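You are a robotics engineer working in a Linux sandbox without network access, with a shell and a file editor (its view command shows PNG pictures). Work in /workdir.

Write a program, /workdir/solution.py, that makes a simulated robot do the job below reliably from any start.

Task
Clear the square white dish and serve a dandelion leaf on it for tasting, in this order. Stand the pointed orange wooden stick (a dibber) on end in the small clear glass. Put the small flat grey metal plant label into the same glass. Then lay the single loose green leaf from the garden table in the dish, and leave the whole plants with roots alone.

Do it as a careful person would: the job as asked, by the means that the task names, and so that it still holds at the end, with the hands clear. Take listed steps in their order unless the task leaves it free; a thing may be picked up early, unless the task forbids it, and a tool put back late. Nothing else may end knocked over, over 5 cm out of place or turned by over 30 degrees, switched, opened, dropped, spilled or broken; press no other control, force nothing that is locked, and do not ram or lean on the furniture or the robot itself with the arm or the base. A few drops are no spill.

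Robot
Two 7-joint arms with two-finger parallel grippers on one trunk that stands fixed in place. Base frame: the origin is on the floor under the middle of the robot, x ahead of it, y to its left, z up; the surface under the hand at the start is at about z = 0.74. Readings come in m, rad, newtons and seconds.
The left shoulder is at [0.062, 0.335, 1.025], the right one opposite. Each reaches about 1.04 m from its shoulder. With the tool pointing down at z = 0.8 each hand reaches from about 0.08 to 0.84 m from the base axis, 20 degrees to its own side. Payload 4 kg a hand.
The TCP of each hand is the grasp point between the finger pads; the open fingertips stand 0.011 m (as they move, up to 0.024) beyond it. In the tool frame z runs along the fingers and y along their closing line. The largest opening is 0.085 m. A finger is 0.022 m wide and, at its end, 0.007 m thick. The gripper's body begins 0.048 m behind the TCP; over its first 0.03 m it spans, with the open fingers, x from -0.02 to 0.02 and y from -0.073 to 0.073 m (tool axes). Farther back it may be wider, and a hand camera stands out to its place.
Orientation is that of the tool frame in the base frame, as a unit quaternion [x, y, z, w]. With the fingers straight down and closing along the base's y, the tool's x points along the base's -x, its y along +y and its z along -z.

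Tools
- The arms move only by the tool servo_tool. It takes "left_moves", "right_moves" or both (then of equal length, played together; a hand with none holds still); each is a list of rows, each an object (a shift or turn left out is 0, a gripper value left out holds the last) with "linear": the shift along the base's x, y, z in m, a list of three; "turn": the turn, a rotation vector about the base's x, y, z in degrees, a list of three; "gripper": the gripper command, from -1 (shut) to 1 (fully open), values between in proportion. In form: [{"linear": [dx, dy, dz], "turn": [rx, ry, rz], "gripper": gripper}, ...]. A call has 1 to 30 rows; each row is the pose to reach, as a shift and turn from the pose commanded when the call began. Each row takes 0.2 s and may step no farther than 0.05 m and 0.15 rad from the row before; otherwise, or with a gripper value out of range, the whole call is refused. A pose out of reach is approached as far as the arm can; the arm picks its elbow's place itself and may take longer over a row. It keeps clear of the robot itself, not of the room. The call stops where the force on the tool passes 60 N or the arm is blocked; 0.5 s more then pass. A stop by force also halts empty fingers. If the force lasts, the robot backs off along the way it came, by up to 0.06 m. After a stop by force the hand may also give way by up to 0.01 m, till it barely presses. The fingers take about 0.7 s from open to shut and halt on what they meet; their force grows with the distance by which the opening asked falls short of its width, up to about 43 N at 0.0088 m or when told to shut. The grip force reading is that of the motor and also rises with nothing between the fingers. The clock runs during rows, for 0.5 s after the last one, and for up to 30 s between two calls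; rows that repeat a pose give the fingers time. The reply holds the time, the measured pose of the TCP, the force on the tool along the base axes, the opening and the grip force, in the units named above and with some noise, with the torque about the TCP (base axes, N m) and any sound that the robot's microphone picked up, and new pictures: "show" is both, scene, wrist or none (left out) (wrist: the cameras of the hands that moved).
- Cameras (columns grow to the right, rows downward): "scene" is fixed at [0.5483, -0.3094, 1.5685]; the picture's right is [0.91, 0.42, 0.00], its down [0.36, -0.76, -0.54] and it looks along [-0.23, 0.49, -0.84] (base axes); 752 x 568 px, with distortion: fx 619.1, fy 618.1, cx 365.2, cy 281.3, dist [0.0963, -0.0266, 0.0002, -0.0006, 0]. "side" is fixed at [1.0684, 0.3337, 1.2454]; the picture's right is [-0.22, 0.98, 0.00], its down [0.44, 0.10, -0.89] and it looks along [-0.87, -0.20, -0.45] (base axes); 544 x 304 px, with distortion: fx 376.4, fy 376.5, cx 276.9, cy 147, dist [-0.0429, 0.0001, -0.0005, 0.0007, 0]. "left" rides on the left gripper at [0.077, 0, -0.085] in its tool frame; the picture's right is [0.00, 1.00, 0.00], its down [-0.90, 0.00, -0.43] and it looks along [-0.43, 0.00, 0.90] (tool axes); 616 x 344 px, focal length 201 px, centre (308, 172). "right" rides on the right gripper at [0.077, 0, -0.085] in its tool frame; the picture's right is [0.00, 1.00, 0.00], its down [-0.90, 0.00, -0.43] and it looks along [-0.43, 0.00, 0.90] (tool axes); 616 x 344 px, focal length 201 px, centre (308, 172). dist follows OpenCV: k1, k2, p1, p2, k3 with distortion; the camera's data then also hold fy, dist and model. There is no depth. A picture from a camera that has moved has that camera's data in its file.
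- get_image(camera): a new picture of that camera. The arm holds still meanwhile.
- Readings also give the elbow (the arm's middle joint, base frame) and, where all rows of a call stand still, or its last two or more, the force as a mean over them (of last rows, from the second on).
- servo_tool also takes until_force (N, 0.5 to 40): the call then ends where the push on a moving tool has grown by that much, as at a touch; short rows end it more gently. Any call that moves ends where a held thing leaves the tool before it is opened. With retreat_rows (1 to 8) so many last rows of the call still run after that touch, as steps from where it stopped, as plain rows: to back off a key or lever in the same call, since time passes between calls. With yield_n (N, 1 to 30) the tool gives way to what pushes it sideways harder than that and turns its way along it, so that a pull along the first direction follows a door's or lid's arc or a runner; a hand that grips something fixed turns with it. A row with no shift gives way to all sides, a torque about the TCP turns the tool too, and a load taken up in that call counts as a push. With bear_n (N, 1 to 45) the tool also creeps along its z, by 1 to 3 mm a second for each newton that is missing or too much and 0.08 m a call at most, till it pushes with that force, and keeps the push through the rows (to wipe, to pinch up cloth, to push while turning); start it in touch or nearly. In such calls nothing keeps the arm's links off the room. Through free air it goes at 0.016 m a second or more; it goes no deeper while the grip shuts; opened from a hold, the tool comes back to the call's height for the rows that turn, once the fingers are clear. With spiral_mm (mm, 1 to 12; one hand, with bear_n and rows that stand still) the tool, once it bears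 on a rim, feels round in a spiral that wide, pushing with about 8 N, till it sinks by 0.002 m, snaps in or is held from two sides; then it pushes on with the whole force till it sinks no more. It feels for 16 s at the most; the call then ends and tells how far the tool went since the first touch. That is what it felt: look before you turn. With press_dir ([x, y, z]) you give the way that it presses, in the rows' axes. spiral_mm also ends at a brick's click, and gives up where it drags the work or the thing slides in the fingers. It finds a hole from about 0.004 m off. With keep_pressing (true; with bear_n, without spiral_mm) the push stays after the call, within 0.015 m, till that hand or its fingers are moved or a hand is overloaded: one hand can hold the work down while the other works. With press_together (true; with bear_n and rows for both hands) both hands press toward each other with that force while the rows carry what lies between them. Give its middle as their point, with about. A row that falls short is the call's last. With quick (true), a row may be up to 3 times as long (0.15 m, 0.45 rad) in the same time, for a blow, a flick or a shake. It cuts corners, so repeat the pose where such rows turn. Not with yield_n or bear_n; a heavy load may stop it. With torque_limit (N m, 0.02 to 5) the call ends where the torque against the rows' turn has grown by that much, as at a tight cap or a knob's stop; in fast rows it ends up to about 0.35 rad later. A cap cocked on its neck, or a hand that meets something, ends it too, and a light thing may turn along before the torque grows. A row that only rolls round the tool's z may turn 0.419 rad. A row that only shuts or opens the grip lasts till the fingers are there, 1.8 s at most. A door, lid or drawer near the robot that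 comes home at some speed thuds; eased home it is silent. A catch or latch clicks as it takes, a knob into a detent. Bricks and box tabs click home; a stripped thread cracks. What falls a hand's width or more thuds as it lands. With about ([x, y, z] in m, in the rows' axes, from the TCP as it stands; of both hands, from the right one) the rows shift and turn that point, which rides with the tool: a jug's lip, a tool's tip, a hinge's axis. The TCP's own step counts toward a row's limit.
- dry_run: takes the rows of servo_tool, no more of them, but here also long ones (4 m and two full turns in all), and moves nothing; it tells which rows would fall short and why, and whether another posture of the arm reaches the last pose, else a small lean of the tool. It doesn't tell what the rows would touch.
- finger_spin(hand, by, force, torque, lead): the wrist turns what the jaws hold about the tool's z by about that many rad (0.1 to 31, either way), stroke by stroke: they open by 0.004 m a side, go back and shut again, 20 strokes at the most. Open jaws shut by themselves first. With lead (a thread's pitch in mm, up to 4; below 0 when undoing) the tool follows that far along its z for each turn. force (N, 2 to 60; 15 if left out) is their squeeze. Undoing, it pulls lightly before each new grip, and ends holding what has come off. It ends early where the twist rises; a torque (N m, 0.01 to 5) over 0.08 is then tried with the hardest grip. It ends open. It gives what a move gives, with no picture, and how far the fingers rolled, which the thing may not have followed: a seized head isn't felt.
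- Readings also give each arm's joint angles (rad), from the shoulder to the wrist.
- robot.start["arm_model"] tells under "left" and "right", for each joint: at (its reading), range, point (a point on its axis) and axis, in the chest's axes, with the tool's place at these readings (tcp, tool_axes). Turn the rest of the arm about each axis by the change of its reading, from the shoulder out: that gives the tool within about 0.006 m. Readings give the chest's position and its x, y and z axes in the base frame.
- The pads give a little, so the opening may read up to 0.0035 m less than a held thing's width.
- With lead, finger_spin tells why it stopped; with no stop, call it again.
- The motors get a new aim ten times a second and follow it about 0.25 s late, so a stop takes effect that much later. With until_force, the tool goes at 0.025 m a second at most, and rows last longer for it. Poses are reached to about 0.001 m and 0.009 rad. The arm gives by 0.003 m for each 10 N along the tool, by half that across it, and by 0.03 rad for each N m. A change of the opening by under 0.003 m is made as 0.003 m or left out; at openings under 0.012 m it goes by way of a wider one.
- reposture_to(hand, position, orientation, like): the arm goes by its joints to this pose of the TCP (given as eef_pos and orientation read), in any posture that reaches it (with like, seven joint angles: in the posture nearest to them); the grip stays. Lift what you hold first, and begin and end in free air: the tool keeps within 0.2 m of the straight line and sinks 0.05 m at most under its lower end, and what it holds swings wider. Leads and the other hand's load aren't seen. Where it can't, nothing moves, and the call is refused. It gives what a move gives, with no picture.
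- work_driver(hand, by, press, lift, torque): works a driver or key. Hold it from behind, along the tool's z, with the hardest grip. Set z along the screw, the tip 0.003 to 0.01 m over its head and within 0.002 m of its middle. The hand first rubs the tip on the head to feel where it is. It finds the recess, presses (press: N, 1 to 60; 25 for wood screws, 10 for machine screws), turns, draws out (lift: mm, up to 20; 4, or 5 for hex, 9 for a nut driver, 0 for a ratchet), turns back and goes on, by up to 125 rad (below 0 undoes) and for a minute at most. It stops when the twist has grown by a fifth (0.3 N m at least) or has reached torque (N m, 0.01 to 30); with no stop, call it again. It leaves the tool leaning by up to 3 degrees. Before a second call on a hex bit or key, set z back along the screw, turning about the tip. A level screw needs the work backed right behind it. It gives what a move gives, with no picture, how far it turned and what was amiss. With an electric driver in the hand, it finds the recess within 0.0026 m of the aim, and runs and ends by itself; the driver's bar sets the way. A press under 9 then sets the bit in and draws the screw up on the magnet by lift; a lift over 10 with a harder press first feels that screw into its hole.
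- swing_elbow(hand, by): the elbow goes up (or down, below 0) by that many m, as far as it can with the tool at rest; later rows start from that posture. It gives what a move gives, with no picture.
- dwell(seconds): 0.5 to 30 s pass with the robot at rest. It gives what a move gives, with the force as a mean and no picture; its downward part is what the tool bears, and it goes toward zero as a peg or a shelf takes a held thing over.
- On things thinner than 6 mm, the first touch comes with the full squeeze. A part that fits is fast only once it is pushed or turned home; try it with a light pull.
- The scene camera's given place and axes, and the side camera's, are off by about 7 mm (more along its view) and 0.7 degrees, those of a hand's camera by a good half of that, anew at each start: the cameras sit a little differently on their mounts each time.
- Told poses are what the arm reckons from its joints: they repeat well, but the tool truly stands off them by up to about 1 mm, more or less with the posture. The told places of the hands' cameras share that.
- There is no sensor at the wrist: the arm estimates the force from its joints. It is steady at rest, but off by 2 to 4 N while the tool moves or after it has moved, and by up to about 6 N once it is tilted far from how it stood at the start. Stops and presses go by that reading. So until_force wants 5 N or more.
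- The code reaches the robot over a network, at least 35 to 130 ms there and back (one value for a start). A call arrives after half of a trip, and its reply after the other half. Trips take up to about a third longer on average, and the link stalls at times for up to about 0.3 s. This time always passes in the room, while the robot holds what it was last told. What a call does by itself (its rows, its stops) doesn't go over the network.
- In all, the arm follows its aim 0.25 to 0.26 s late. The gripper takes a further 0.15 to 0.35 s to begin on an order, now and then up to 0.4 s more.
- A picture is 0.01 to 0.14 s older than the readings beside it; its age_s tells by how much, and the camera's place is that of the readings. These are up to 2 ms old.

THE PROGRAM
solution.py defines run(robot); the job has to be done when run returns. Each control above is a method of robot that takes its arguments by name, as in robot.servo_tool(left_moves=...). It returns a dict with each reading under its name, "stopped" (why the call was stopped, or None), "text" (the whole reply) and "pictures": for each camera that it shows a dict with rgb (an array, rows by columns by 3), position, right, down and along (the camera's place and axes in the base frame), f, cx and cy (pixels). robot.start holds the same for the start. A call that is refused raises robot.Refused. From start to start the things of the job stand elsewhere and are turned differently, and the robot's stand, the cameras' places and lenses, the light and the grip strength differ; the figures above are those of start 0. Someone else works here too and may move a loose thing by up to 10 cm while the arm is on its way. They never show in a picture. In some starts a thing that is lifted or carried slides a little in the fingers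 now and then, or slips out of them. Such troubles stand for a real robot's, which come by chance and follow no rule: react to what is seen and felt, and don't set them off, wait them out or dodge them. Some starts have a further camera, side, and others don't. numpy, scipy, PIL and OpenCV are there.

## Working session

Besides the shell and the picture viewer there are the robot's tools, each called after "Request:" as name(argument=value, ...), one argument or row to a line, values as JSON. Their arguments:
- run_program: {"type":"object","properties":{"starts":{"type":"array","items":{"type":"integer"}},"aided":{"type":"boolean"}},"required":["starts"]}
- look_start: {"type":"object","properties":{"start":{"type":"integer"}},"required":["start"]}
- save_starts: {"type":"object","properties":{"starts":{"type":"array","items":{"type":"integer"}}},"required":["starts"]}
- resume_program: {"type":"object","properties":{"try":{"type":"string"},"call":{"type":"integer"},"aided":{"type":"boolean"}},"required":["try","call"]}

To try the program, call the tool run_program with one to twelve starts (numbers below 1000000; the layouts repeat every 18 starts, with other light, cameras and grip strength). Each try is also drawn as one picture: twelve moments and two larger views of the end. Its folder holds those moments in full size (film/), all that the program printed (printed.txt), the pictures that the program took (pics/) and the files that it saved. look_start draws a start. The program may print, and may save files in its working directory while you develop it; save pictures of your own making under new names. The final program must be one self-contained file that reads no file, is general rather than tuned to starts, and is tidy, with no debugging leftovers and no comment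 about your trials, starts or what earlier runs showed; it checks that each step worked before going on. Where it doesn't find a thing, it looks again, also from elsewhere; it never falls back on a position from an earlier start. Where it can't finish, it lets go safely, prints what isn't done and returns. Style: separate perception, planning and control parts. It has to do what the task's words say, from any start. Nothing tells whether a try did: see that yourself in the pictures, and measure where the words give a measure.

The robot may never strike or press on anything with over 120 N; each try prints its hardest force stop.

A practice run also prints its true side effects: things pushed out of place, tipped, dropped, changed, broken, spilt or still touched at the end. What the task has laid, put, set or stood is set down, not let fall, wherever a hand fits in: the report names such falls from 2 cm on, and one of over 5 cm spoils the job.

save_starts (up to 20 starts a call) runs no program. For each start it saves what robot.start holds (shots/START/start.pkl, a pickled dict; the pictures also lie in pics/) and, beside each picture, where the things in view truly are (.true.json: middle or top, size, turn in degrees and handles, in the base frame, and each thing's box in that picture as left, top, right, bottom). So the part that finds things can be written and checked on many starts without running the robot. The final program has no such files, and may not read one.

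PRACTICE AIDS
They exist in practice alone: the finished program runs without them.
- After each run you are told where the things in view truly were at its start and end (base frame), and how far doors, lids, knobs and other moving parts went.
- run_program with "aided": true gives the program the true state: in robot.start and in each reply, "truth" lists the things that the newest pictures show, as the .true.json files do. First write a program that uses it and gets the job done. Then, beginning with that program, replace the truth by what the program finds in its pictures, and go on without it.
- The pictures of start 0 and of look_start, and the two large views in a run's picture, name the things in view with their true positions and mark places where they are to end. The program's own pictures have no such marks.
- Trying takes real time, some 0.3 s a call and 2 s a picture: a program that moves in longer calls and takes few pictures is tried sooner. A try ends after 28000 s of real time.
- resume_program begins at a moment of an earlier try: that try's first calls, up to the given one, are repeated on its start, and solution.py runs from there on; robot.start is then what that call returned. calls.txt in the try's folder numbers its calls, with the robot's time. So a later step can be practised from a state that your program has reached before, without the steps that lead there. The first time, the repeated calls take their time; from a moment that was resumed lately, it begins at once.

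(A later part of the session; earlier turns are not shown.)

```bash
cd /workdir; cat src/c_plan.py src/d_control.py
```

```text
# ======================================================================================
# Planning
# ======================================================================================

HUB = np.array([0.42, 0.15, 0.0])   # the middle of the area that the hand works in
DIBBER_OPENING, LABEL_OPENING, LEAF_OPENING = 0.026, 0.015, 0.030


@functools.lru_cache(maxsize=None)
def hand_points(width, fingers_only=False):
    """Points on the hand's surface in the tool frame, densest on the fingers."""
    points = []
    for box in gripper_boxes(width) + WRIST_BOXES:
        finger = box[2][1] > 0
        if finger or not fingers_only:
            pitch = 0.005 if finger else 0.015
            axes = [np.linspace(low, high, math.ceil((high - low) / pitch) + 1) for low, high in box]
            lattice = np.stack(np.meshgrid(*axes, indexing="ij"), -1)
            skin = np.ones(lattice.shape[:3], bool)
            skin[1:-1, 1:-1, 1:-1] = False
            points.append(lattice[skin])
    return np.vstack(points)


def rod_points(rod, length):
    return rod.at(np.linspace(-0.5, 0.5, 21) * length)


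@dataclass
class World:
    """What is known of the table top."""
    obstacles: list
    top: Column = None
    dish: Dish = None
    glass: Column = None
    standing: Rod = None   # the dibber, once it is in the glass

    def room(self, points):
        """The least distance of the points from the things that stand on the table."""
        gaps = [column.distance(points).min() for column in self.obstacles]
        if self.glass:
            gaps.append(self.glass.distance(points, hollow=True).min())
        if self.standing:
            along = np.clip((points - self.standing.centre) @ self.standing.axis, -0.058, 0.058)
            gaps.append((np.linalg.norm(points - self.standing.at(along), axis=-1) - dibber_radius(along)).min())
        return min(gaps, default=1.0)

    def headroom(self, points):
        """The least height of the points above dish and table."""
        return (points[..., 2] - (self.dish.surface(points) if self.dish else TABLE)).min()

    def hand_room(self, poses, width):
        return min(self.room(pose.to_base(hand_points(width))) for pose in poses)


@dataclass
class Grasp:
    hover: Pose   # from here the hand goes straight in
    pose: Pose
    thing: Rod


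def awkwardness(pose):
    """A small cost for headings near the ends of the wrist's range."""
    return max(abs(pose.heading() - 180) - 120, 0) / 60


def ranked(options):
    """The plans of (merit, plan) pairs, best first."""
    return [plan for _, plan in sorted(options, key=lambda option: -option[0])]


def routes(world, start, heading, goal, body):
    """Clear paths for the body (points in the tool frame): up, across and down, the lowest first."""
    for detour in (False, True):
        for lift in (0.0, 0.02, 0.04, 0.06, 0.09, 0.12, 0.16):
            z = max(start.pos[2], goal.pos[2]) + lift
            path = [Pose(at_height(start.pos, z), start.rot), Pose(at_height(goal.pos, z), goal.rot)]
            if detour:
                path.insert(1, Pose(at_height(HUB, z), tool(180)))
            swept = np.vstack([pose.to_base(body) for pose in interpolate(path, heading, 0.02, 10)])
            if world.room(swept) > 0.018 and swept[:, 2].min() > TABLE + 0.035:
                yield path + [goal]


def viewpoints(world, point, heading, distance, slant, body):
    """Poses from which the camera sees the point, from about `heading` and `slant` off the vertical."""
    for further, swing in itertools.product((0, 0.04, 0.09), (0, -30, 30, -60, 60, -100, 100, 180)):
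        for tilt in (slant - 15, slant + 3):
            lens = point - (distance + further) * direction(heading + swing, slant - 90)
            pose = placing(tool(heading + swing, tilt), LENS, lens)
            if awkwardness(pose) < 0.6 and world.room(pose.to_base(body)) > 0.025:
                yield pose


def dibber_grasps(world, dibber, offsets=(0.016, 0.022, 0.028, 0.034, 0.039), tilts=(-32, -22, -12)):
    """Grasps of the shaft, with the camera on the handle's side, as deep as the ground allows."""
    options = []
    fingers = np.vstack([hand_points(DIBBER_OPENING, True), hand_points(0.015, True)])
    for offset, tilt, roll in itertools.product(offsets, tilts, range(-24, 25, 8)):
        rot = turn(dibber.axis, roll) @ tool(yaw_of(dibber.axis), tilt + elevation_of(dibber.axis))
        pose = placing(rot, [0, 0, FINGER_TIP - 0.008], dibber.at(offset))
        lacking = max(0.0005 - world.headroom(pose.to_base(fingers)), 0.0)
        pose = pose.shifted(lacking * UP)
        bite = dibber.at(offset)[2] - pose.to_base(low_edge(tilt))[2]
        room = world.hand_room([pose, pose.backed(0.03), pose.shifted(0.04 * UP)], DIBBER_OPENING)
        if bite > 0.0033 and room > 0.002:
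            cost = 0.3 * abs(offset - np.mean(offsets)) + 4e-4 * abs(tilt - tilts[0]) + 1e-4 * abs(roll) + lacking
            options.append((min(room, 0.012) - cost, Grasp(pose.backed(0.05), pose, dibber)))
    return ranked(options)


def dibber_holds(world, dibber):
    """Grasps anywhere along the dibber, good enough to move it to a better place."""
    return dibber_grasps(world, dibber, np.arange(-0.052, 0.053, 0.013), (0, -20, 20, 35))


def dibber_perches(world, grasp):
    """Ways to lay the grasped dibber across the dish's rim, where its shaft is free."""
    options = []
    for side, swing, out in itertools.product(range(4), (0, -20, 20), (0.035, 0.050)):
        yaw = world.dish.yaw + 90 * side + swing
        perch = resting_dibber(*(world.dish.centre + out * direction(yaw))[:2], yaw, world.dish)
        pose = carried(grasp.pose, grasp.thing, perch)
        lacking = max(0.001 - world.headroom(pose.to_base(hand_points(DIBBER_OPENING, True))), 0.002)
        poses = [pose.shifted(0.05 * UP), pose.shifted(lacking * UP)]
        if lacking < 0.01 and world.hand_room(poses, DIBBER_OPENING) > 0.005 and dibber_grasps(world, perch):
            options.append((-lacking - 1e-4 * abs(pose.heading() - grasp.pose.heading()), poses))
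    return ranked(options)


def dibber_stand(world, held, heading):
    """Poses that stand the held dibber on its handle in the glass, at the side that it is to lean to.

    They are: over the glass's middle, inside it, on its floor, and backed off after letting go.
    """
    rot = turn_onto(tool(heading, 50) @ held.axis, direction(heading, 81)) @ tool(heading, 50)
    middle = placing(rot, held.at(0.008 - DIBBER_LENGTH / 2), world.glass.centre + (GLASS_FLOOR + 0.008) * UP)
    stand = middle.shifted(0.007 * direction(heading))
    return [middle.shifted(0.075 * UP), middle.shifted(0.022 * UP), stand, stand.backed(0.05)]


def dibber_stands(world, held, present):
    """The ways to do that, preferring room for the hand, a lean away from the dish and little turning."""
    options = []
    for heading in range(15, 360, 15):
        poses = dibber_stand(world, held, heading)
        stand = poses[2]
        beside = World(world.obstacles).hand_room(poses[2:], 0.03)
        headroom = world.headroom(stand.to_base(hand_points(0.03)))
        if world.hand_room(poses[2:], 0.03) > 0.001 and beside > 0.008 and headroom > 0.015:
            away = min(flat_distance(stand.to_base(held.at(DIBBER_LENGTH / 2)), world.dish.centre), 0.26)
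            cost = 1e-4 * abs(heading - present) + 0.02 * awkwardness(stand)
            options.append((min(beside, 0.03) + 0.4 * away - cost, poses))
    return ranked(options)


def label_pinches(world, label):
    """Grasps that set the fingers' low corners on the ground on both sides of one end of the flat label."""
    options = []
    for rod in (label, label.reversed()):
        perches = label_perches(world, rod)
        for tilt, offset in itertools.product((-15, -11, -20), (0.020, 0.014, 0.008)):
            corner = at_height(rod.at(offset), label.centre[2] - 0.001)
            pose = placing(tool(yaw_of(rod.axis), tilt), low_edge(tilt), corner)
            room = world.hand_room([pose, pose.shifted(0.03 * UP)], LABEL_OPENING)
            if perches and room > 0.002 and world.headroom(pose.to_base(hand_points(LABEL_OPENING, True))) > -0.0005:
                cost = (2e-4 * abs(tilt + 15) + 0.3 * abs(offset - 0.02) + 0.01 * awkwardness(pose)
                        + 1e-4 * abs(wrap(yaw_of(perches[0].axis) - yaw_of(rod.axis))))
                options.append((min(room, 0.01) - cost, Grasp(pose.shifted(0.04 * UP), pose, rod)))
    return ranked(options)


def label_drags(world, label):
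    """Ways to draw the label, under the shut fingers' low edge, to where it can be pinched."""
    options = []
    label = label if label.axis[2] > 0 else label.reversed()
    points = rod_points(label, LABEL_LENGTH)
    offsets = (0.0, -0.012, 0.012) if label.axis[2] < 0.05 else (-0.02,)
    for yaw, distance in itertools.product(range(0, 360, 30), (0.016, 0.032)):
        shift = distance * direction(yaw)
        goal = resting_label(*(label.centre + shift)[:2], yaw_of(label.axis), world.dish)
        level = abs(goal.axis[2]) < 0.02 and abs(goal.centre[2] - points[0, 2]) < 0.003
        way = np.vstack([points + shift / 2, points + shift])
        if not (level and world.headroom(way) > -0.001 and world.room(way) > 0.005 and label_pinches(world, goal)):
            continue
        space = min(world.room(points + shift), np.abs(world.dish.outside(points + shift)).min(), 0.04)
        for offset, swing, tilt in itertools.product(offsets, range(0, 360, 45), (-15, 15, -32, 32)):
            press = placing(tool(yaw_of(label.axis) + swing, tilt), low_edge(tilt), label.at(offset))
            poses = [press.shifted(0.04 * UP), press, press.shifted(shift)]
            if world.headroom(press.to_base(hand_points(0.0, True))) > 0 and world.hand_room(poses, 0.0) > 0.003:
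                cost = (0.3 * distance + 0.5 * abs(offset) + 1e-4 * abs(swing % 180 - 90) + 2e-4 * abs(tilt)
                        + 0.01 * awkwardness(press))
                options.append((space - cost, poses))
    return ranked(options)


def label_perches(world, label):
    """Places across the dish's rim where the label's held end overhangs and can be gripped deeply."""
    options = []
    for side, aside in itertools.product(range(4), (-0.025, -0.012, 0.0, 0.012, 0.025)):
        yaw = world.dish.yaw + 90 * side
        x, y, _ = world.dish.centre + 0.0465 * direction(yaw) + aside * direction(yaw + 90)
        perch = resting_label(x, y, yaw, world.dish)
        room = world.hand_room([label_grasp(perch, -30, 0)], 0.02)
        if room > 0.004:
            cost = 0.1 * flat_distance(perch.centre, label.centre) + 2e-4 * abs(wrap(yaw - yaw_of(label.axis)))
            options.append((min(room, 0.015) - cost - 0.01 * awkwardness(label_grasp(perch, -30, 0)), perch))
    return ranked(options)


def label_grasp(label, tilt, roll, reach=0.023):
    rot = turn(label.axis, roll) @ tool(yaw_of(label.axis), tilt)
    return placing(rot, low_edge(tilt), label.at(reach) - 0.007 * UP)


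def label_grasps(world, label):
    """Deep grasps of the label's raised end."""
    options = []
    label = label if label.axis[2] > 0 else label.reversed()
    for tilt, roll, reach in itertools.product((-30, -22, -14, -38), (0, -10, 10), (0.023, 0.025, 0.027)):
        pose = label_grasp(label, tilt, roll, reach)
        room = world.hand_room([pose, pose.backed(0.025)], 0.02)
        headroom = world.headroom(pose.to_base(hand_points(0.02, True)))
        if room > 0.002 and headroom > -0.001:
            cost = 2e-4 * abs(tilt + 30) + 3e-4 * abs(roll) + 0.5 * (reach - 0.023)
            options.append((min(room, 0.01) + 2 * min(headroom, 0.001) - cost,
                            Grasp(pose.backed(0.04), pose, label)))
    return ranked(options)


def label_drops(world, held, present):
    """Ways to put the held label's free end as low into the glass as the fingers and the dibber allow.

    Each is a pose over the glass and a pose in which to let go.
    """
    options = []
    floor = world.glass.centre + GLASS_FLOOR * UP
    lean = yaw_of(world.standing.at(-0.01) - floor)
    edges = np.vstack([rod_points(held, LABEL_LENGTH) + [0, side, 0] for side in (-0.005, 0.005)])
    near = np.vstack([hand_points(LABEL_OPENING, True), edges])
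    for swing, rise, back, share in itertools.product(range(-90, 91, 15), (70, 77, 84), (0.010, 0.014), (0.5, 1)):
        heading = lean + swing
        rot = turn_onto(tool(heading, 25) @ held.axis, direction(heading, rise)) @ tool(heading, 25)
        foot = floor - back * direction(lean + share * swing)
        way = direction(heading + 180, 84)
        landing = world.room(placing(rot, held.at(-LABEL_LENGTH / 2), foot).to_base(edges))
        for height in np.arange(0.003, 0.032, 0.003):
            pose = placing(rot, held.at(-LABEL_LENGTH / 2), foot + height * UP)
            tight = world.room(np.vstack([pose.shifted(lift * way).to_base(near) for lift in (0, 0.02, 0.04)]))
            if tight > 0.002:
                poses = [pose.shifted(0.06 * way), pose]
                wide = World(world.obstacles).hand_room(poses, LABEL_OPENING)
                if wide > 0.008 and world.hand_room(poses, LABEL_OPENING) > 0.002:
                    merit = (3 * min(tight, 0.005) + 2 * min(landing, 0.003) + 0.3 * min(wide, 0.02) - 0.6 * height
                             - 2e-5 * abs(pose.heading() - present) - 0.005 * awkwardness(pose))
                    options.append((merit, poses))
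                if tight > 0.005:
                    break
    return ranked(options)


def leaf_grasps(world, leaf):
    """Pinches of the stem from above, with the camera over the blade."""
    options = []
    for offset, swing in itertools.product((0.0, 0.012, 0.025, 0.045), (0, -15, 15, -30, 30)):
        grip = leaf.at(offset - LEAF_GRIP)
        pose = placing(tool(yaw_of(-leaf.axis) + swing), [0, 0, FINGER_TIP], grip)
        pose = pose.backed(-world.headroom(pose.to_base(hand_points(LEAF_OPENING, True))))
        room = world.hand_room([pose, pose.shifted(0.04 * UP)], LEAF_OPENING)
        uneven = pose.pos[2] - FINGER_TIP - world.dish.surface(grip)
        if room > 0.003 and uneven < 0.002:
            options.append((min(room, 0.012) - 0.25 * offset - 2e-4 * abs(swing),
                            Grasp(pose.shifted(0.085 * UP), pose, leaf)))
    return ranked(options)


def leaf_lays(world, present):
    """Poses that bring the leaf down along a diagonal of the dish, leaning back to lift the drooping blade."""
    options = []
    for corner, tilt, back in itertools.product(range(4), (-22, -12, 0), (0.043, 0.035)):
        yaw = world.dish.yaw + 45 + 90 * corner
        grip = world.dish.centre + (DISH_FLOOR + 0.011) * UP + back * direction(yaw)
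        pose = placing(tool(yaw, tilt), [0, 0, FINGER_TIP], grip)
        room = world.hand_room([pose, pose.shifted(0.04 * UP)], 0.02)
        if room > 0.004:
            cost = 3e-4 * (tilt + 22) - 0.3 * back + 3e-5 * abs(pose.heading() - present) + 0.01 * awkwardness(pose)
            options.append((min(room, 0.02) - cost, [pose.shifted(0.07 * UP), pose]))
    return ranked(options)

# ======================================================================================
# Control
# ======================================================================================

FIRM_HOLD = 9.5   # newtons


class Hand:
    """One arm: moves it along poses and keeps its newest readings."""

    def __init__(self, robot, side):
        self.robot, self.side = robot, side
        self.read(robot.start)

    def read(self, reply):
        self.reply = reply
        self.pose = Pose(np.array(reply[self.side + "_eef_pos"], float),
                         Rotation.from_quat(reply[self.side + "_orientation"]).as_matrix())
        self.width = reply[self.side + "_width"]
        self.squeeze = reply[self.side + "_grip_force"]
        self.joints = reply[self.side + "_joint angles"]
        self.heading = self.pose.heading(near=180 - math.degrees(self.joints[6]))

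    def rows(self, poses):
        return [{"linear": (p.pos - self.pose.pos).tolist(),
                 "turn": Rotation.from_matrix(p.rot @ self.pose.rot.T).as_rotvec(degrees=True).tolist()}
                for p in poses]

    def servo(self, rows, **options):
        self.read(self.robot.servo_tool(**{self.side + "_moves": rows}, **options))
        return self.reply["stopped"]

    def reaches(self, path):
        rows = self.rows(interpolate([self.pose] + path, self.heading, 0.5, 45))
        return "fall short" not in self.robot.dry_run(**{self.side + "_moves": rows})["text"]

    def move(self, path, step=0.04, turn_step=7.5, width=None, **options):
        """Follow the path; returns why the hand was stopped, or None."""
        poses = interpolate([self.pose] + path, self.heading, step, turn_step)
        poses.append(poses[-1])
        for first in range(0, len(poses), 22):
            stretch = poses[first:first + 22]
            rows = self.rows(stretch)
            if width is not None:
                rows[0]["gripper"] = 2 * width / FULL_OPENING - 1
            stopped = self.servo(rows, **options)
            if stopped or not self.pose.near(stretch[-1], 0.012, 6):
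                return stopped or "the arm fell short"
        return None

    def grip(self, width, rows=4):
        return self.servo([{"gripper": min(2 * width / FULL_OPENING - 1, 1.0)}] * rows)

    def clamp(self, widths=(0.0,)):
        """Close to the first width that gives a firm hold; fingers that stall early are eased and shut again."""
        for width in widths:
            self.grip(width)
            if self.squeeze > FIRM_HOLD or self.width < width + 0.0003:
                return
        self.grip(self.width + 0.004)
        self.grip(widths[-1])

    def press(self, depth):
        self.servo([{"linear": [0.0, 0.0, -depth]}] * 2)

    def picture(self):
        self.servo([{}], show="wrist")
        return self.reply["pictures"][self.side]

    def reposture(self, pose, joints):
        self.read(self.robot.reposture_to(hand=self.side, position=pose.pos.tolist(), like=joints,
                                          orientation=Rotation.from_matrix(pose.rot).as_quat().tolist()))

    def swing_aside(self, shoulder, goal):
        """Swing the arm about its shoulder, which leaves the wrist as it is."""
        sweep = yaw_of(goal - shoulder) - yaw_of(self.pose.pos - shoulder)
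        start = self.pose
        poses = [Pose(start.pos + t * (goal - start.pos), turn(UP, t * sweep) @ start.rot)
                 for t in np.linspace(0, 1, 21)[1:]]
        self.servo(self.rows(poses))
```

```bash
cd /workdir; cat src/e_job.py
```

```text
# ======================================================================================
# The job
# ======================================================================================

RIGHT_SHOULDER, RIGHT_REST = np.array([0.062, -0.335, 1.025]), np.array([0.27, -0.58, 1.08])
EASY_POSTURE, WOUND_BACK = [0.4, 0.1, 0.0, 1.7, 0.0, 1.3, -0.3], 1.5   # joint angles in radians
SURVEY = [(75, -10, (0.45, -0.17, 1.06)), (130, -15, (0.42, 0.00, 1.02)), (180, 15, (0.55, 0.12, 1.09)),
          (180, -8, (0.43, 0.25, 1.05)), (230, -20, (0.53, 0.42, 1.07)), (285, -10, (0.52, 0.28, 1.03))]
SWEEP = [(x, y) for x, ys in ((0.38, (-0.25, -0.05, 0.15, 0.35)), (0.56, (0.4, 0.2, 0.0, -0.2))) for y in ys]
LABEL_HELD = 0.0085   # the least opening at which the label is still between the fingers
ATTEMPTS = 6


class Setback(Exception):
    """A step did not work out; the job looks again and goes on from what it sees."""


@dataclass
class Load:
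    """What the hand carries."""
    points: np.ndarray   # in the tool frame
    source: Pose         # where it was taken
    least_width: float   # the fingers are empty when they read less


class Job:
    def __init__(self, robot):
        self.robot = robot
        self.hand = Hand(robot, "left")
        self.calibration = Calibration(np.zeros(3), np.zeros(3), np.ones(3))
        self.world = World([])
        self.load = None
        self.last_view = None
        self.seen = {}   # where each thing was last seen
        self.lean = 180.0           # the way in which the dibber is stood to lean
        self.glass_views = []       # of the glass with the dibber alone in it
        self.label_is_out = True    # as far as is known
        self.leaf_laid = False

    # ---- Getting about ----

    def body(self, width=None):
        points = hand_points(round(max(width or 0, self.hand.width), 3))
        return np.vstack([points, self.load.points]) if self.load else points

    def carry_out(self, path, **options):
        stopped = self.hand.move(path, **options)
        if stopped:
            raise Setback("a move was cut short: " + stopped)

    def feel(self, path, step=0.003):
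        """Go slowly along the path; True if the hand touched something on the way."""
        stopped = self.hand.move(path, step=step, until_force=5)
        if stopped and "force" not in stopped:
            raise Setback("a move was cut short: " + stopped)
        return bool(stopped)

    def travel(self, goal, width=None, then=()):
        """Take a clear route to the pose, if the arm can also go on through `then`; tells whether it did."""
        hand = self.hand
        for path in itertools.islice(routes(self.world, hand.pose, hand.heading, goal, self.body(width)), 0, 4, 3):
            if hand.reaches(path + list(then)):
                self.carry_out(path, width=width)
                return True
        return False

    def approach(self, plans, what, width=None):
        """Travel to the first pose of the best plan whose poses are all in reach."""
        plans = list(itertools.islice(plans, 25))
        for poses in plans:
            if self.travel(poses[0], width, poses[1:]):
                return poses
        if plans and self.unwind():
            return self.approach(plans, what, width)
        raise Setback("there is no clear way to " + what)

    def rise(self):
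        hand = self.hand
        hand.move([Pose(at_height(hand.pose.pos, max(hand.pose.pos[2], TABLE + 0.25)), hand.pose.rot)])

    def unwind(self):
        """With its shoulder wound back the arm reaches few poses; tells whether it got out of such a posture."""
        hand = self.hand
        if abs(hand.joints[0]) < WOUND_BACK:
            return False
        if hand.pose.pos[2] < TABLE + 0.24:
            self.rise()
        hand.reposture(Pose(at_height(HUB, TABLE + 0.3), tool(180)), EASY_POSTURE)
        return abs(hand.joints[0]) < WOUND_BACK

    def set_fingers_down(self, pose):
        self.carry_out([pose.shifted(0.02 * UP), pose.shifted(0.005 * UP)], step=0.02)
        self.feel([pose.shifted(-0.005 * UP)], 0.001)
        self.hand.press(0.001)

    def take_up(self, points, least_width):
        self.load = Load(points, self.hand.pose, least_width)
        self.check_load()

    def check_load(self):
        if self.hand.width < self.load.least_width:
            raise Setback("the fingers are empty")

    def release(self, width):
        self.load = None
        self.hand.grip(width)

    def let_go(self):
        """Put back what the hand may still hold, and rise clear."""
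        hand, load = self.hand, self.load
        if load and hand.width > load.least_width:
            with contextlib.suppress(Setback):
                if not hand.pose.near(load.source, 0.03, 5):
                    self.travel(load.source.shifted(0.03 * UP))
                self.feel([Pose(at_height(hand.pose.pos, load.source.pos[2]), hand.pose.rot)])
        self.release(hand.width + 0.008)
        hand.move([hand.pose.shifted(0.04 * UP)], step=0.015)

    # ---- Looking ----

    def view(self):
        picture = self.hand.picture()
        self.last_view = View(picture, self.hand.pose, self.hand.width, self.calibration)
        return self.last_view

    def look_at(self, point, heading=None, distance=0.21, slant=5.0):
        heading = self.hand.heading if heading is None else heading
        width = None if self.load else FULL_OPENING
        if self.load:
            point = point + 0.06 * direction(heading + 90)   # to see past it
        self.approach(([pose] for pose in viewpoints(self.world, point, heading, distance, slant, self.body(width))),
                      "a viewpoint", width)
        return self.view()

    def search(self, name, find, places=(), heading=None, distance=0.22):
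        """Look for a thing where it was, at other likely places, then all over; find(view, grid) tells it."""
        last = self.seen.get(name)
        likely = ([last.centre] if last else []) + list(places)
        for index, place in enumerate(likely + SWEEP):
            point = at_height(place, TABLE)
            try:
                view = self.look_at(point, heading, distance if index < len(likely) else 0.28)
                found = find(view, Grid(point[:2], 0.2, 0.0015))
                if found and flat_distance(found.centre, point) > 0.05:
                    view = self.look_at(at_height(found.centre, TABLE), heading, distance)
                    found = find(view, Grid(found.centre[:2], 0.14, 0.0015))
            except Setback:
                found = None
            if self.load:
                self.check_load()
            if found:
                self.seen[name] = found
                return found
        raise Setback(f"the {name} is nowhere to be seen")

    def close_in(self, name, find, plan, width):
        """Hover over a thing and look again, until the hand is at the start of a grasp that plan() still gives."""
        grasps = plan(self.world, self.seen[name])
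        for _ in range(4):
            self.approach(([grasp.hover, grasp.pose] for grasp in grasps), "the " + name, width)
            found = find(self.view(), Grid(self.seen[name].centre[:2], 0.2, 0.0015))
            if not found:
                break
            self.seen[name] = found
            grasps = plan(self.world, found)
            for grasp in grasps:
                if grasp.hover.near(self.hand.pose, 0.008, 6):
                    return grasp
        raise Setback(f"the {name} is no longer where it was")

    def survey(self):
        """Look over the table, calibrate the camera on it, and find the things."""
        hand, world = self.hand, self.world
        views = [self.view()]
        self.unwind()
        for heading, tilt, lens in SURVEY if hand.heading < 180 else SURVEY[::-1]:
            if self.travel(placing(tool(heading, tilt), LENS, lens), FULL_OPENING):
                views.append(self.view())
        self.calibration = calibrate(views, self.calibration)
        world.top = find_table(views)
        world.dish = self.seen["dish"] = find_dish(views)
        world.obstacles = find_obstacles(views, world.top, world.dish)
        if not world.dish:
            self.locate_dish()
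        self.seen["dibber"] = find_lying_dibber(views, WORK_AREA, world.dish)
        self.seen["leaf"] = find_leaf(views, WORK_AREA)
        places = glass_candidates(views, Grid((0.5, 0.15), (0.3, 0.45), 0.0015), world.obstacles, 3)
        self.locate_glass([centre for centre, _ in places], 180)

    # ---- Dish and glass ----

    def locate_dish(self):
        self.world.dish = self.search("dish", lambda view, grid: find_dish([view], grid))
        return self.world.dish

    def track_dish(self, view):
        dish = find_dish([view], Grid(self.world.dish.centre[:2], 0.2, 0.002))
        if dish:
            self.world.dish = self.seen["dish"] = dish
        return dish

    def glass_in(self, view, grid):
        """The glass as the view shows it; a fainter rim will do where it is expected."""
        (centre, score), = glass_candidates([view], grid, self.world.obstacles, 1)
        expected = self.world.glass and flat_distance(centre, self.world.glass.centre) < 0.008
        return Column(centre, GLASS_RADIUS, GLASS_RIM) if score > (0.38 if expected else 0.56) else None

    def locate_glass(self, places=(), heading=None, distance=0.22):
        """Find the glass from above; tells whether it is where it was."""
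        world, before = self.world, self.world.glass
        world.glass = self.search("glass", self.glass_in, places, heading, distance)
        if world.standing:
            world.standing.centre += world.glass.centre - before.centre
        return before and flat_distance(before.centre, world.glass.centre) < 0.004

    def hover_over_glass(self, plan, held):
        """Bring the held thing to the start of a way into the glass, afresh if the glass has moved."""
        world, confirmed = self.world, False
        for _ in range(4):
            poses = self.approach(plan(world, held, self.hand.heading), "the glass")
            glass = self.glass_in(self.view(), Grid(world.glass.centre[:2], 0.14, 0.001))
            self.check_load()
            if confirmed or glass and flat_distance(glass.centre, world.glass.centre) < 0.004:
                return poses
            confirmed = self.locate_glass(distance=0.27)
        raise Setback("the glass does not stay where it is seen")

    def inspect_glass(self):
        """Look at the glass from above and from two sides, and note how the dibber stands in it."""
        world = self.world
        self.locate_glass(heading=self.lean, distance=0.27)
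        views = [self.last_view]
        for side in (-45, 45):
            views.append(self.look_at(world.glass.centre + 0.04 * UP, self.lean + side, 0.22, 25))
        world.standing = find_standing_dibber(views, world.glass)
        return views

    # ---- The dibber ----

    def find_dibber(self, view, grid):
        self.track_dish(view)
        return find_lying_dibber([view], grid, self.world.dish)

    def grasp_dibber(self, plan):
        hand = self.hand
        grasp = self.close_in("dibber", self.find_dibber, plan, DIBBER_OPENING)
        self.carry_out([grasp.pose.backed(0.025)], step=0.015)
        self.feel([grasp.pose])
        hand.clamp()
        held = centred(grasp.thing.into(hand.pose))
        self.take_up(rod_points(held, DIBBER_LENGTH), 0.005)
        if hand.width > 0.021 or not hand.pose.near(grasp.pose, 0.005, 3):
            raise Setback("the fingers do not sit well on the dibber")
        self.carry_out([hand.pose.shifted(0.05 * UP)], step=0.015)
        return grasp, held

    def perch_dibber(self):
        """Move the dibber from where the fingers cannot get at its shaft."""
        grasp, _ = self.grasp_dibber(dibber_holds)
        over, lay = self.approach(dibber_perches(self.world, grasp), "the dish's rim")
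        self.feel([lay])
        self.release(DIBBER_OPENING)
        self.carry_out([over], step=0.015)

    def pick_dibber(self):
        world = self.world
        for _ in range(2):
            last = self.seen.get("dibber")
            dibber = self.search("dibber", self.find_dibber, [world.dish.centre, world.glass.centre],
                                 last and yaw_of(last.axis) % 360)
            if any(self.hand.reaches([grasp.hover, grasp.pose]) for grasp in dibber_grasps(world, dibber)[:12]):
                break
            self.perch_dibber()
        return self.grasp_dibber(dibber_grasps)[1]

    def stand_dibber(self):
        held = self.pick_dibber()
        _, inside, stand, clear = self.hover_over_glass(dibber_stands, held)
        self.lean = stand.heading()
        if self.feel([inside], 0.005):
            raise Setback("the dibber meets something on its way into the glass")
        if not self.feel([stand.shifted(0.01 * UP), stand.shifted(-0.007 * UP)], 0.001):
            raise Setback("the dibber does not meet the glass's floor")
        self.world.standing = held.out_of(self.hand.pose)
        self.release(0.03)
        self.carry_out([clear], step=0.015)

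    def dibber_is_in(self):
        self.glass_views = self.inspect_glass()
        return bool(self.world.standing)

    # ---- The label ----

    def find_label(self, view, grid):
        world = self.world
        self.track_dish(view)
        return find_lying_label(view, grid, world.top, world.dish, world.obstacles + [world.glass])

    def squeeze_label(self):
        """Close on the label's edges, no harder than it takes to hold it; tells whether they are caught."""
        self.hand.clamp((0.007, 0.002))
        return LABEL_HELD < self.hand.width < 0.012

    def drag_label(self):
        """Draw the label away from what leaves the fingers no room beside it."""
        hand = self.hand
        _, press, goal = self.approach(label_drags(self.world, self.seen["label"]), "the label", 0.0)
        self.set_fingers_down(press)
        self.carry_out([hand.pose.shifted(goal.pos - press.pos - 0.001 * UP)], step=0.004)
        self.carry_out([hand.pose.shifted(0.04 * UP)], step=0.015)

    def perch_label(self):
        """Pinch the flat label by its edges and lay it across the dish's rim."""
        hand, world = self.hand, self.world
        grasp = self.close_in("label", self.find_label, label_pinches, LABEL_OPENING)
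        label, perch = grasp.thing, label_perches(world, grasp.thing)[0]
        self.set_fingers_down(grasp.pose)
        if not self.squeeze_label():
            raise Setback("the fingers do not catch the label's edges")
        self.take_up(rod_points(label.into(hand.pose), LABEL_LENGTH), LABEL_HELD)
        level = Rod(at_height(perch.centre, TABLE + DISH_RIM + 0.005), direction(yaw_of(perch.axis)))
        over = carried(hand.pose, label, level)
        self.carry_out([hand.pose.shifted(0.004 * UP), Pose(at_height(hand.pose.pos, over.pos[2]), hand.pose.rot)],
                       step=0.008)
        if world.dish.outside(label.centre) > 0 or abs(over.heading() - hand.heading) > 30:
            self.carry_out([hand.pose.shifted(0.025 * UP)], step=0.012)
            self.approach([[over.shifted(0.025 * UP), over]], "the dish's rim")
        self.carry_out([over], step=0.012)
        self.release(0.02)
        self.carry_out([hand.pose.shifted(0.04 * UP)], step=0.015)

    def pick_label(self):
        """Take the label by a raised end; a flat one is first laid across the rim."""
        hand, world = self.hand, self.world
        for _ in range(5):
            self.label_is_out = False
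            label = self.search("label", self.find_label, [world.dish.centre, world.glass.centre], 170)
            self.label_is_out = True
            flat = abs(elevation_of(label.axis)) < 8
            if not flat and label_grasps(world, label):
                break
            if flat and label_pinches(world, label):
                self.perch_label()
            else:
                self.drag_label()
        grasp = self.close_in("label", self.find_label, label_grasps, 0.02)
        self.carry_out([grasp.pose.backed(0.02)], step=0.015)
        self.feel([grasp.pose])
        if not self.squeeze_label():
            raise Setback("the fingers miss the label's raised end")
        held = centred(grasp.thing.into(hand.pose))
        self.take_up(rod_points(held, LABEL_LENGTH), LABEL_HELD)
        self.carry_out([hand.pose.shifted(0.04 * UP)], step=0.012)
        self.check_load()
        return held

    def put_label(self):
        if not self.world.standing:
            raise Setback("the dibber is not seen standing in the glass")
        over, drop = self.hover_over_glass(label_drops, self.pick_label())
        if self.feel([drop], 0.004) and not self.hand.pose.near(drop, 0.015, 5):
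            raise Setback("the label meets something on its way into the glass")
        self.label_is_out = False
        self.release(LABEL_OPENING)
        self.carry_out([over], step=0.012)

    def label_is_in(self):
        """The label shows in the glass; edge on it shows faintly, which will do if it lies nowhere else."""
        world = self.world
        views = self.inspect_glass()
        clarity = label_in_glass(views, self.glass_views, world.glass)
        if not world.standing or clarity < (0.3 if self.label_is_out else 0.1):
            return False
        return clarity > 0.3 or not self.find_label(views[0], Grid(world.glass.centre[:2], 0.2, 0.0015))

    # ---- The leaf ----

    def find_leaf(self, view, grid):
        return find_leaf([view], grid)

    def pick_leaf(self):
        hand = self.hand
        self.search("leaf", self.find_leaf, [self.world.dish.centre], 150, 0.25)
        grasp = self.close_in("leaf", self.find_leaf, leaf_grasps, LEAF_OPENING)
        self.set_fingers_down(grasp.pose)
        hand.clamp()
        self.take_up(np.linspace([0, 0, FINGER_TIP], [0.1, 0, 0.07], 12), 0.0003)
        self.carry_out([hand.pose.shifted(0.07 * UP)], step=0.012)
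        self.check_leaf()

    def check_leaf(self):
        if not leaf_in_fingers(self.view()):
            self.load = None
            raise Setback("the leaf is not in the fingers")

    def lay_leaf(self):
        hand, world = self.hand, self.world
        self.leaf_laid = False
        self.pick_leaf()
        for _ in range(4):
            over, lay = self.approach(leaf_lays(world, hand.heading), "the dish")
            self.check_leaf()
            planned = world.dish
            dish = self.track_dish(self.last_view) or self.locate_dish()
            if flat_distance(dish.centre, planned.centre) < 0.005 and hand.pose.near(over, 0.005, 3):
                break
        else:
            raise Setback("the dish does not stay where it is seen")
        self.carry_out([lay.shifted(0.012 * UP)], step=0.012)
        self.feel([lay])
        self.seen["leaf"], self.leaf_laid = None, True
        self.release(0.02)
        self.carry_out([over], step=0.012)

    def leaf_is_in(self):
        dish = self.locate_dish()
        return self.leaf_laid and leaf_in_dish(self.last_view, dish)

    # ---- The whole ----

    def attempt(self, action):
        """Run an action; after a setback, let go safely and return None."""
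        try:
            return action()
        except (Setback, self.robot.Refused) as setback:
            print(setback)
            self.let_go()
            return None

    def accomplish(self, step, check):
        for _ in range(ATTEMPTS):
            self.attempt(step)
            if self.attempt(check):
                return True
        return False

    def run(self):
        steps = [("stand the dibber in the glass", self.stand_dibber, self.dibber_is_in),
                 ("put the label into the glass", self.put_label, self.label_is_in),
                 ("lay the leaf in the dish", self.lay_leaf, self.leaf_is_in)]
        Hand(self.robot, "right").swing_aside(RIGHT_SHOULDER, RIGHT_REST)
        done = 0
        if self.accomplish(self.survey, lambda: self.world.glass):
            while done < len(steps) and self.accomplish(*steps[done][1:]):
                done += 1
        self.rise()
        print("Not done: " + "; ".join(name for name, _, _ in steps[done:]) if steps[done:] else "The job is done.")


def run(robot):
    Job(robot).run()
```

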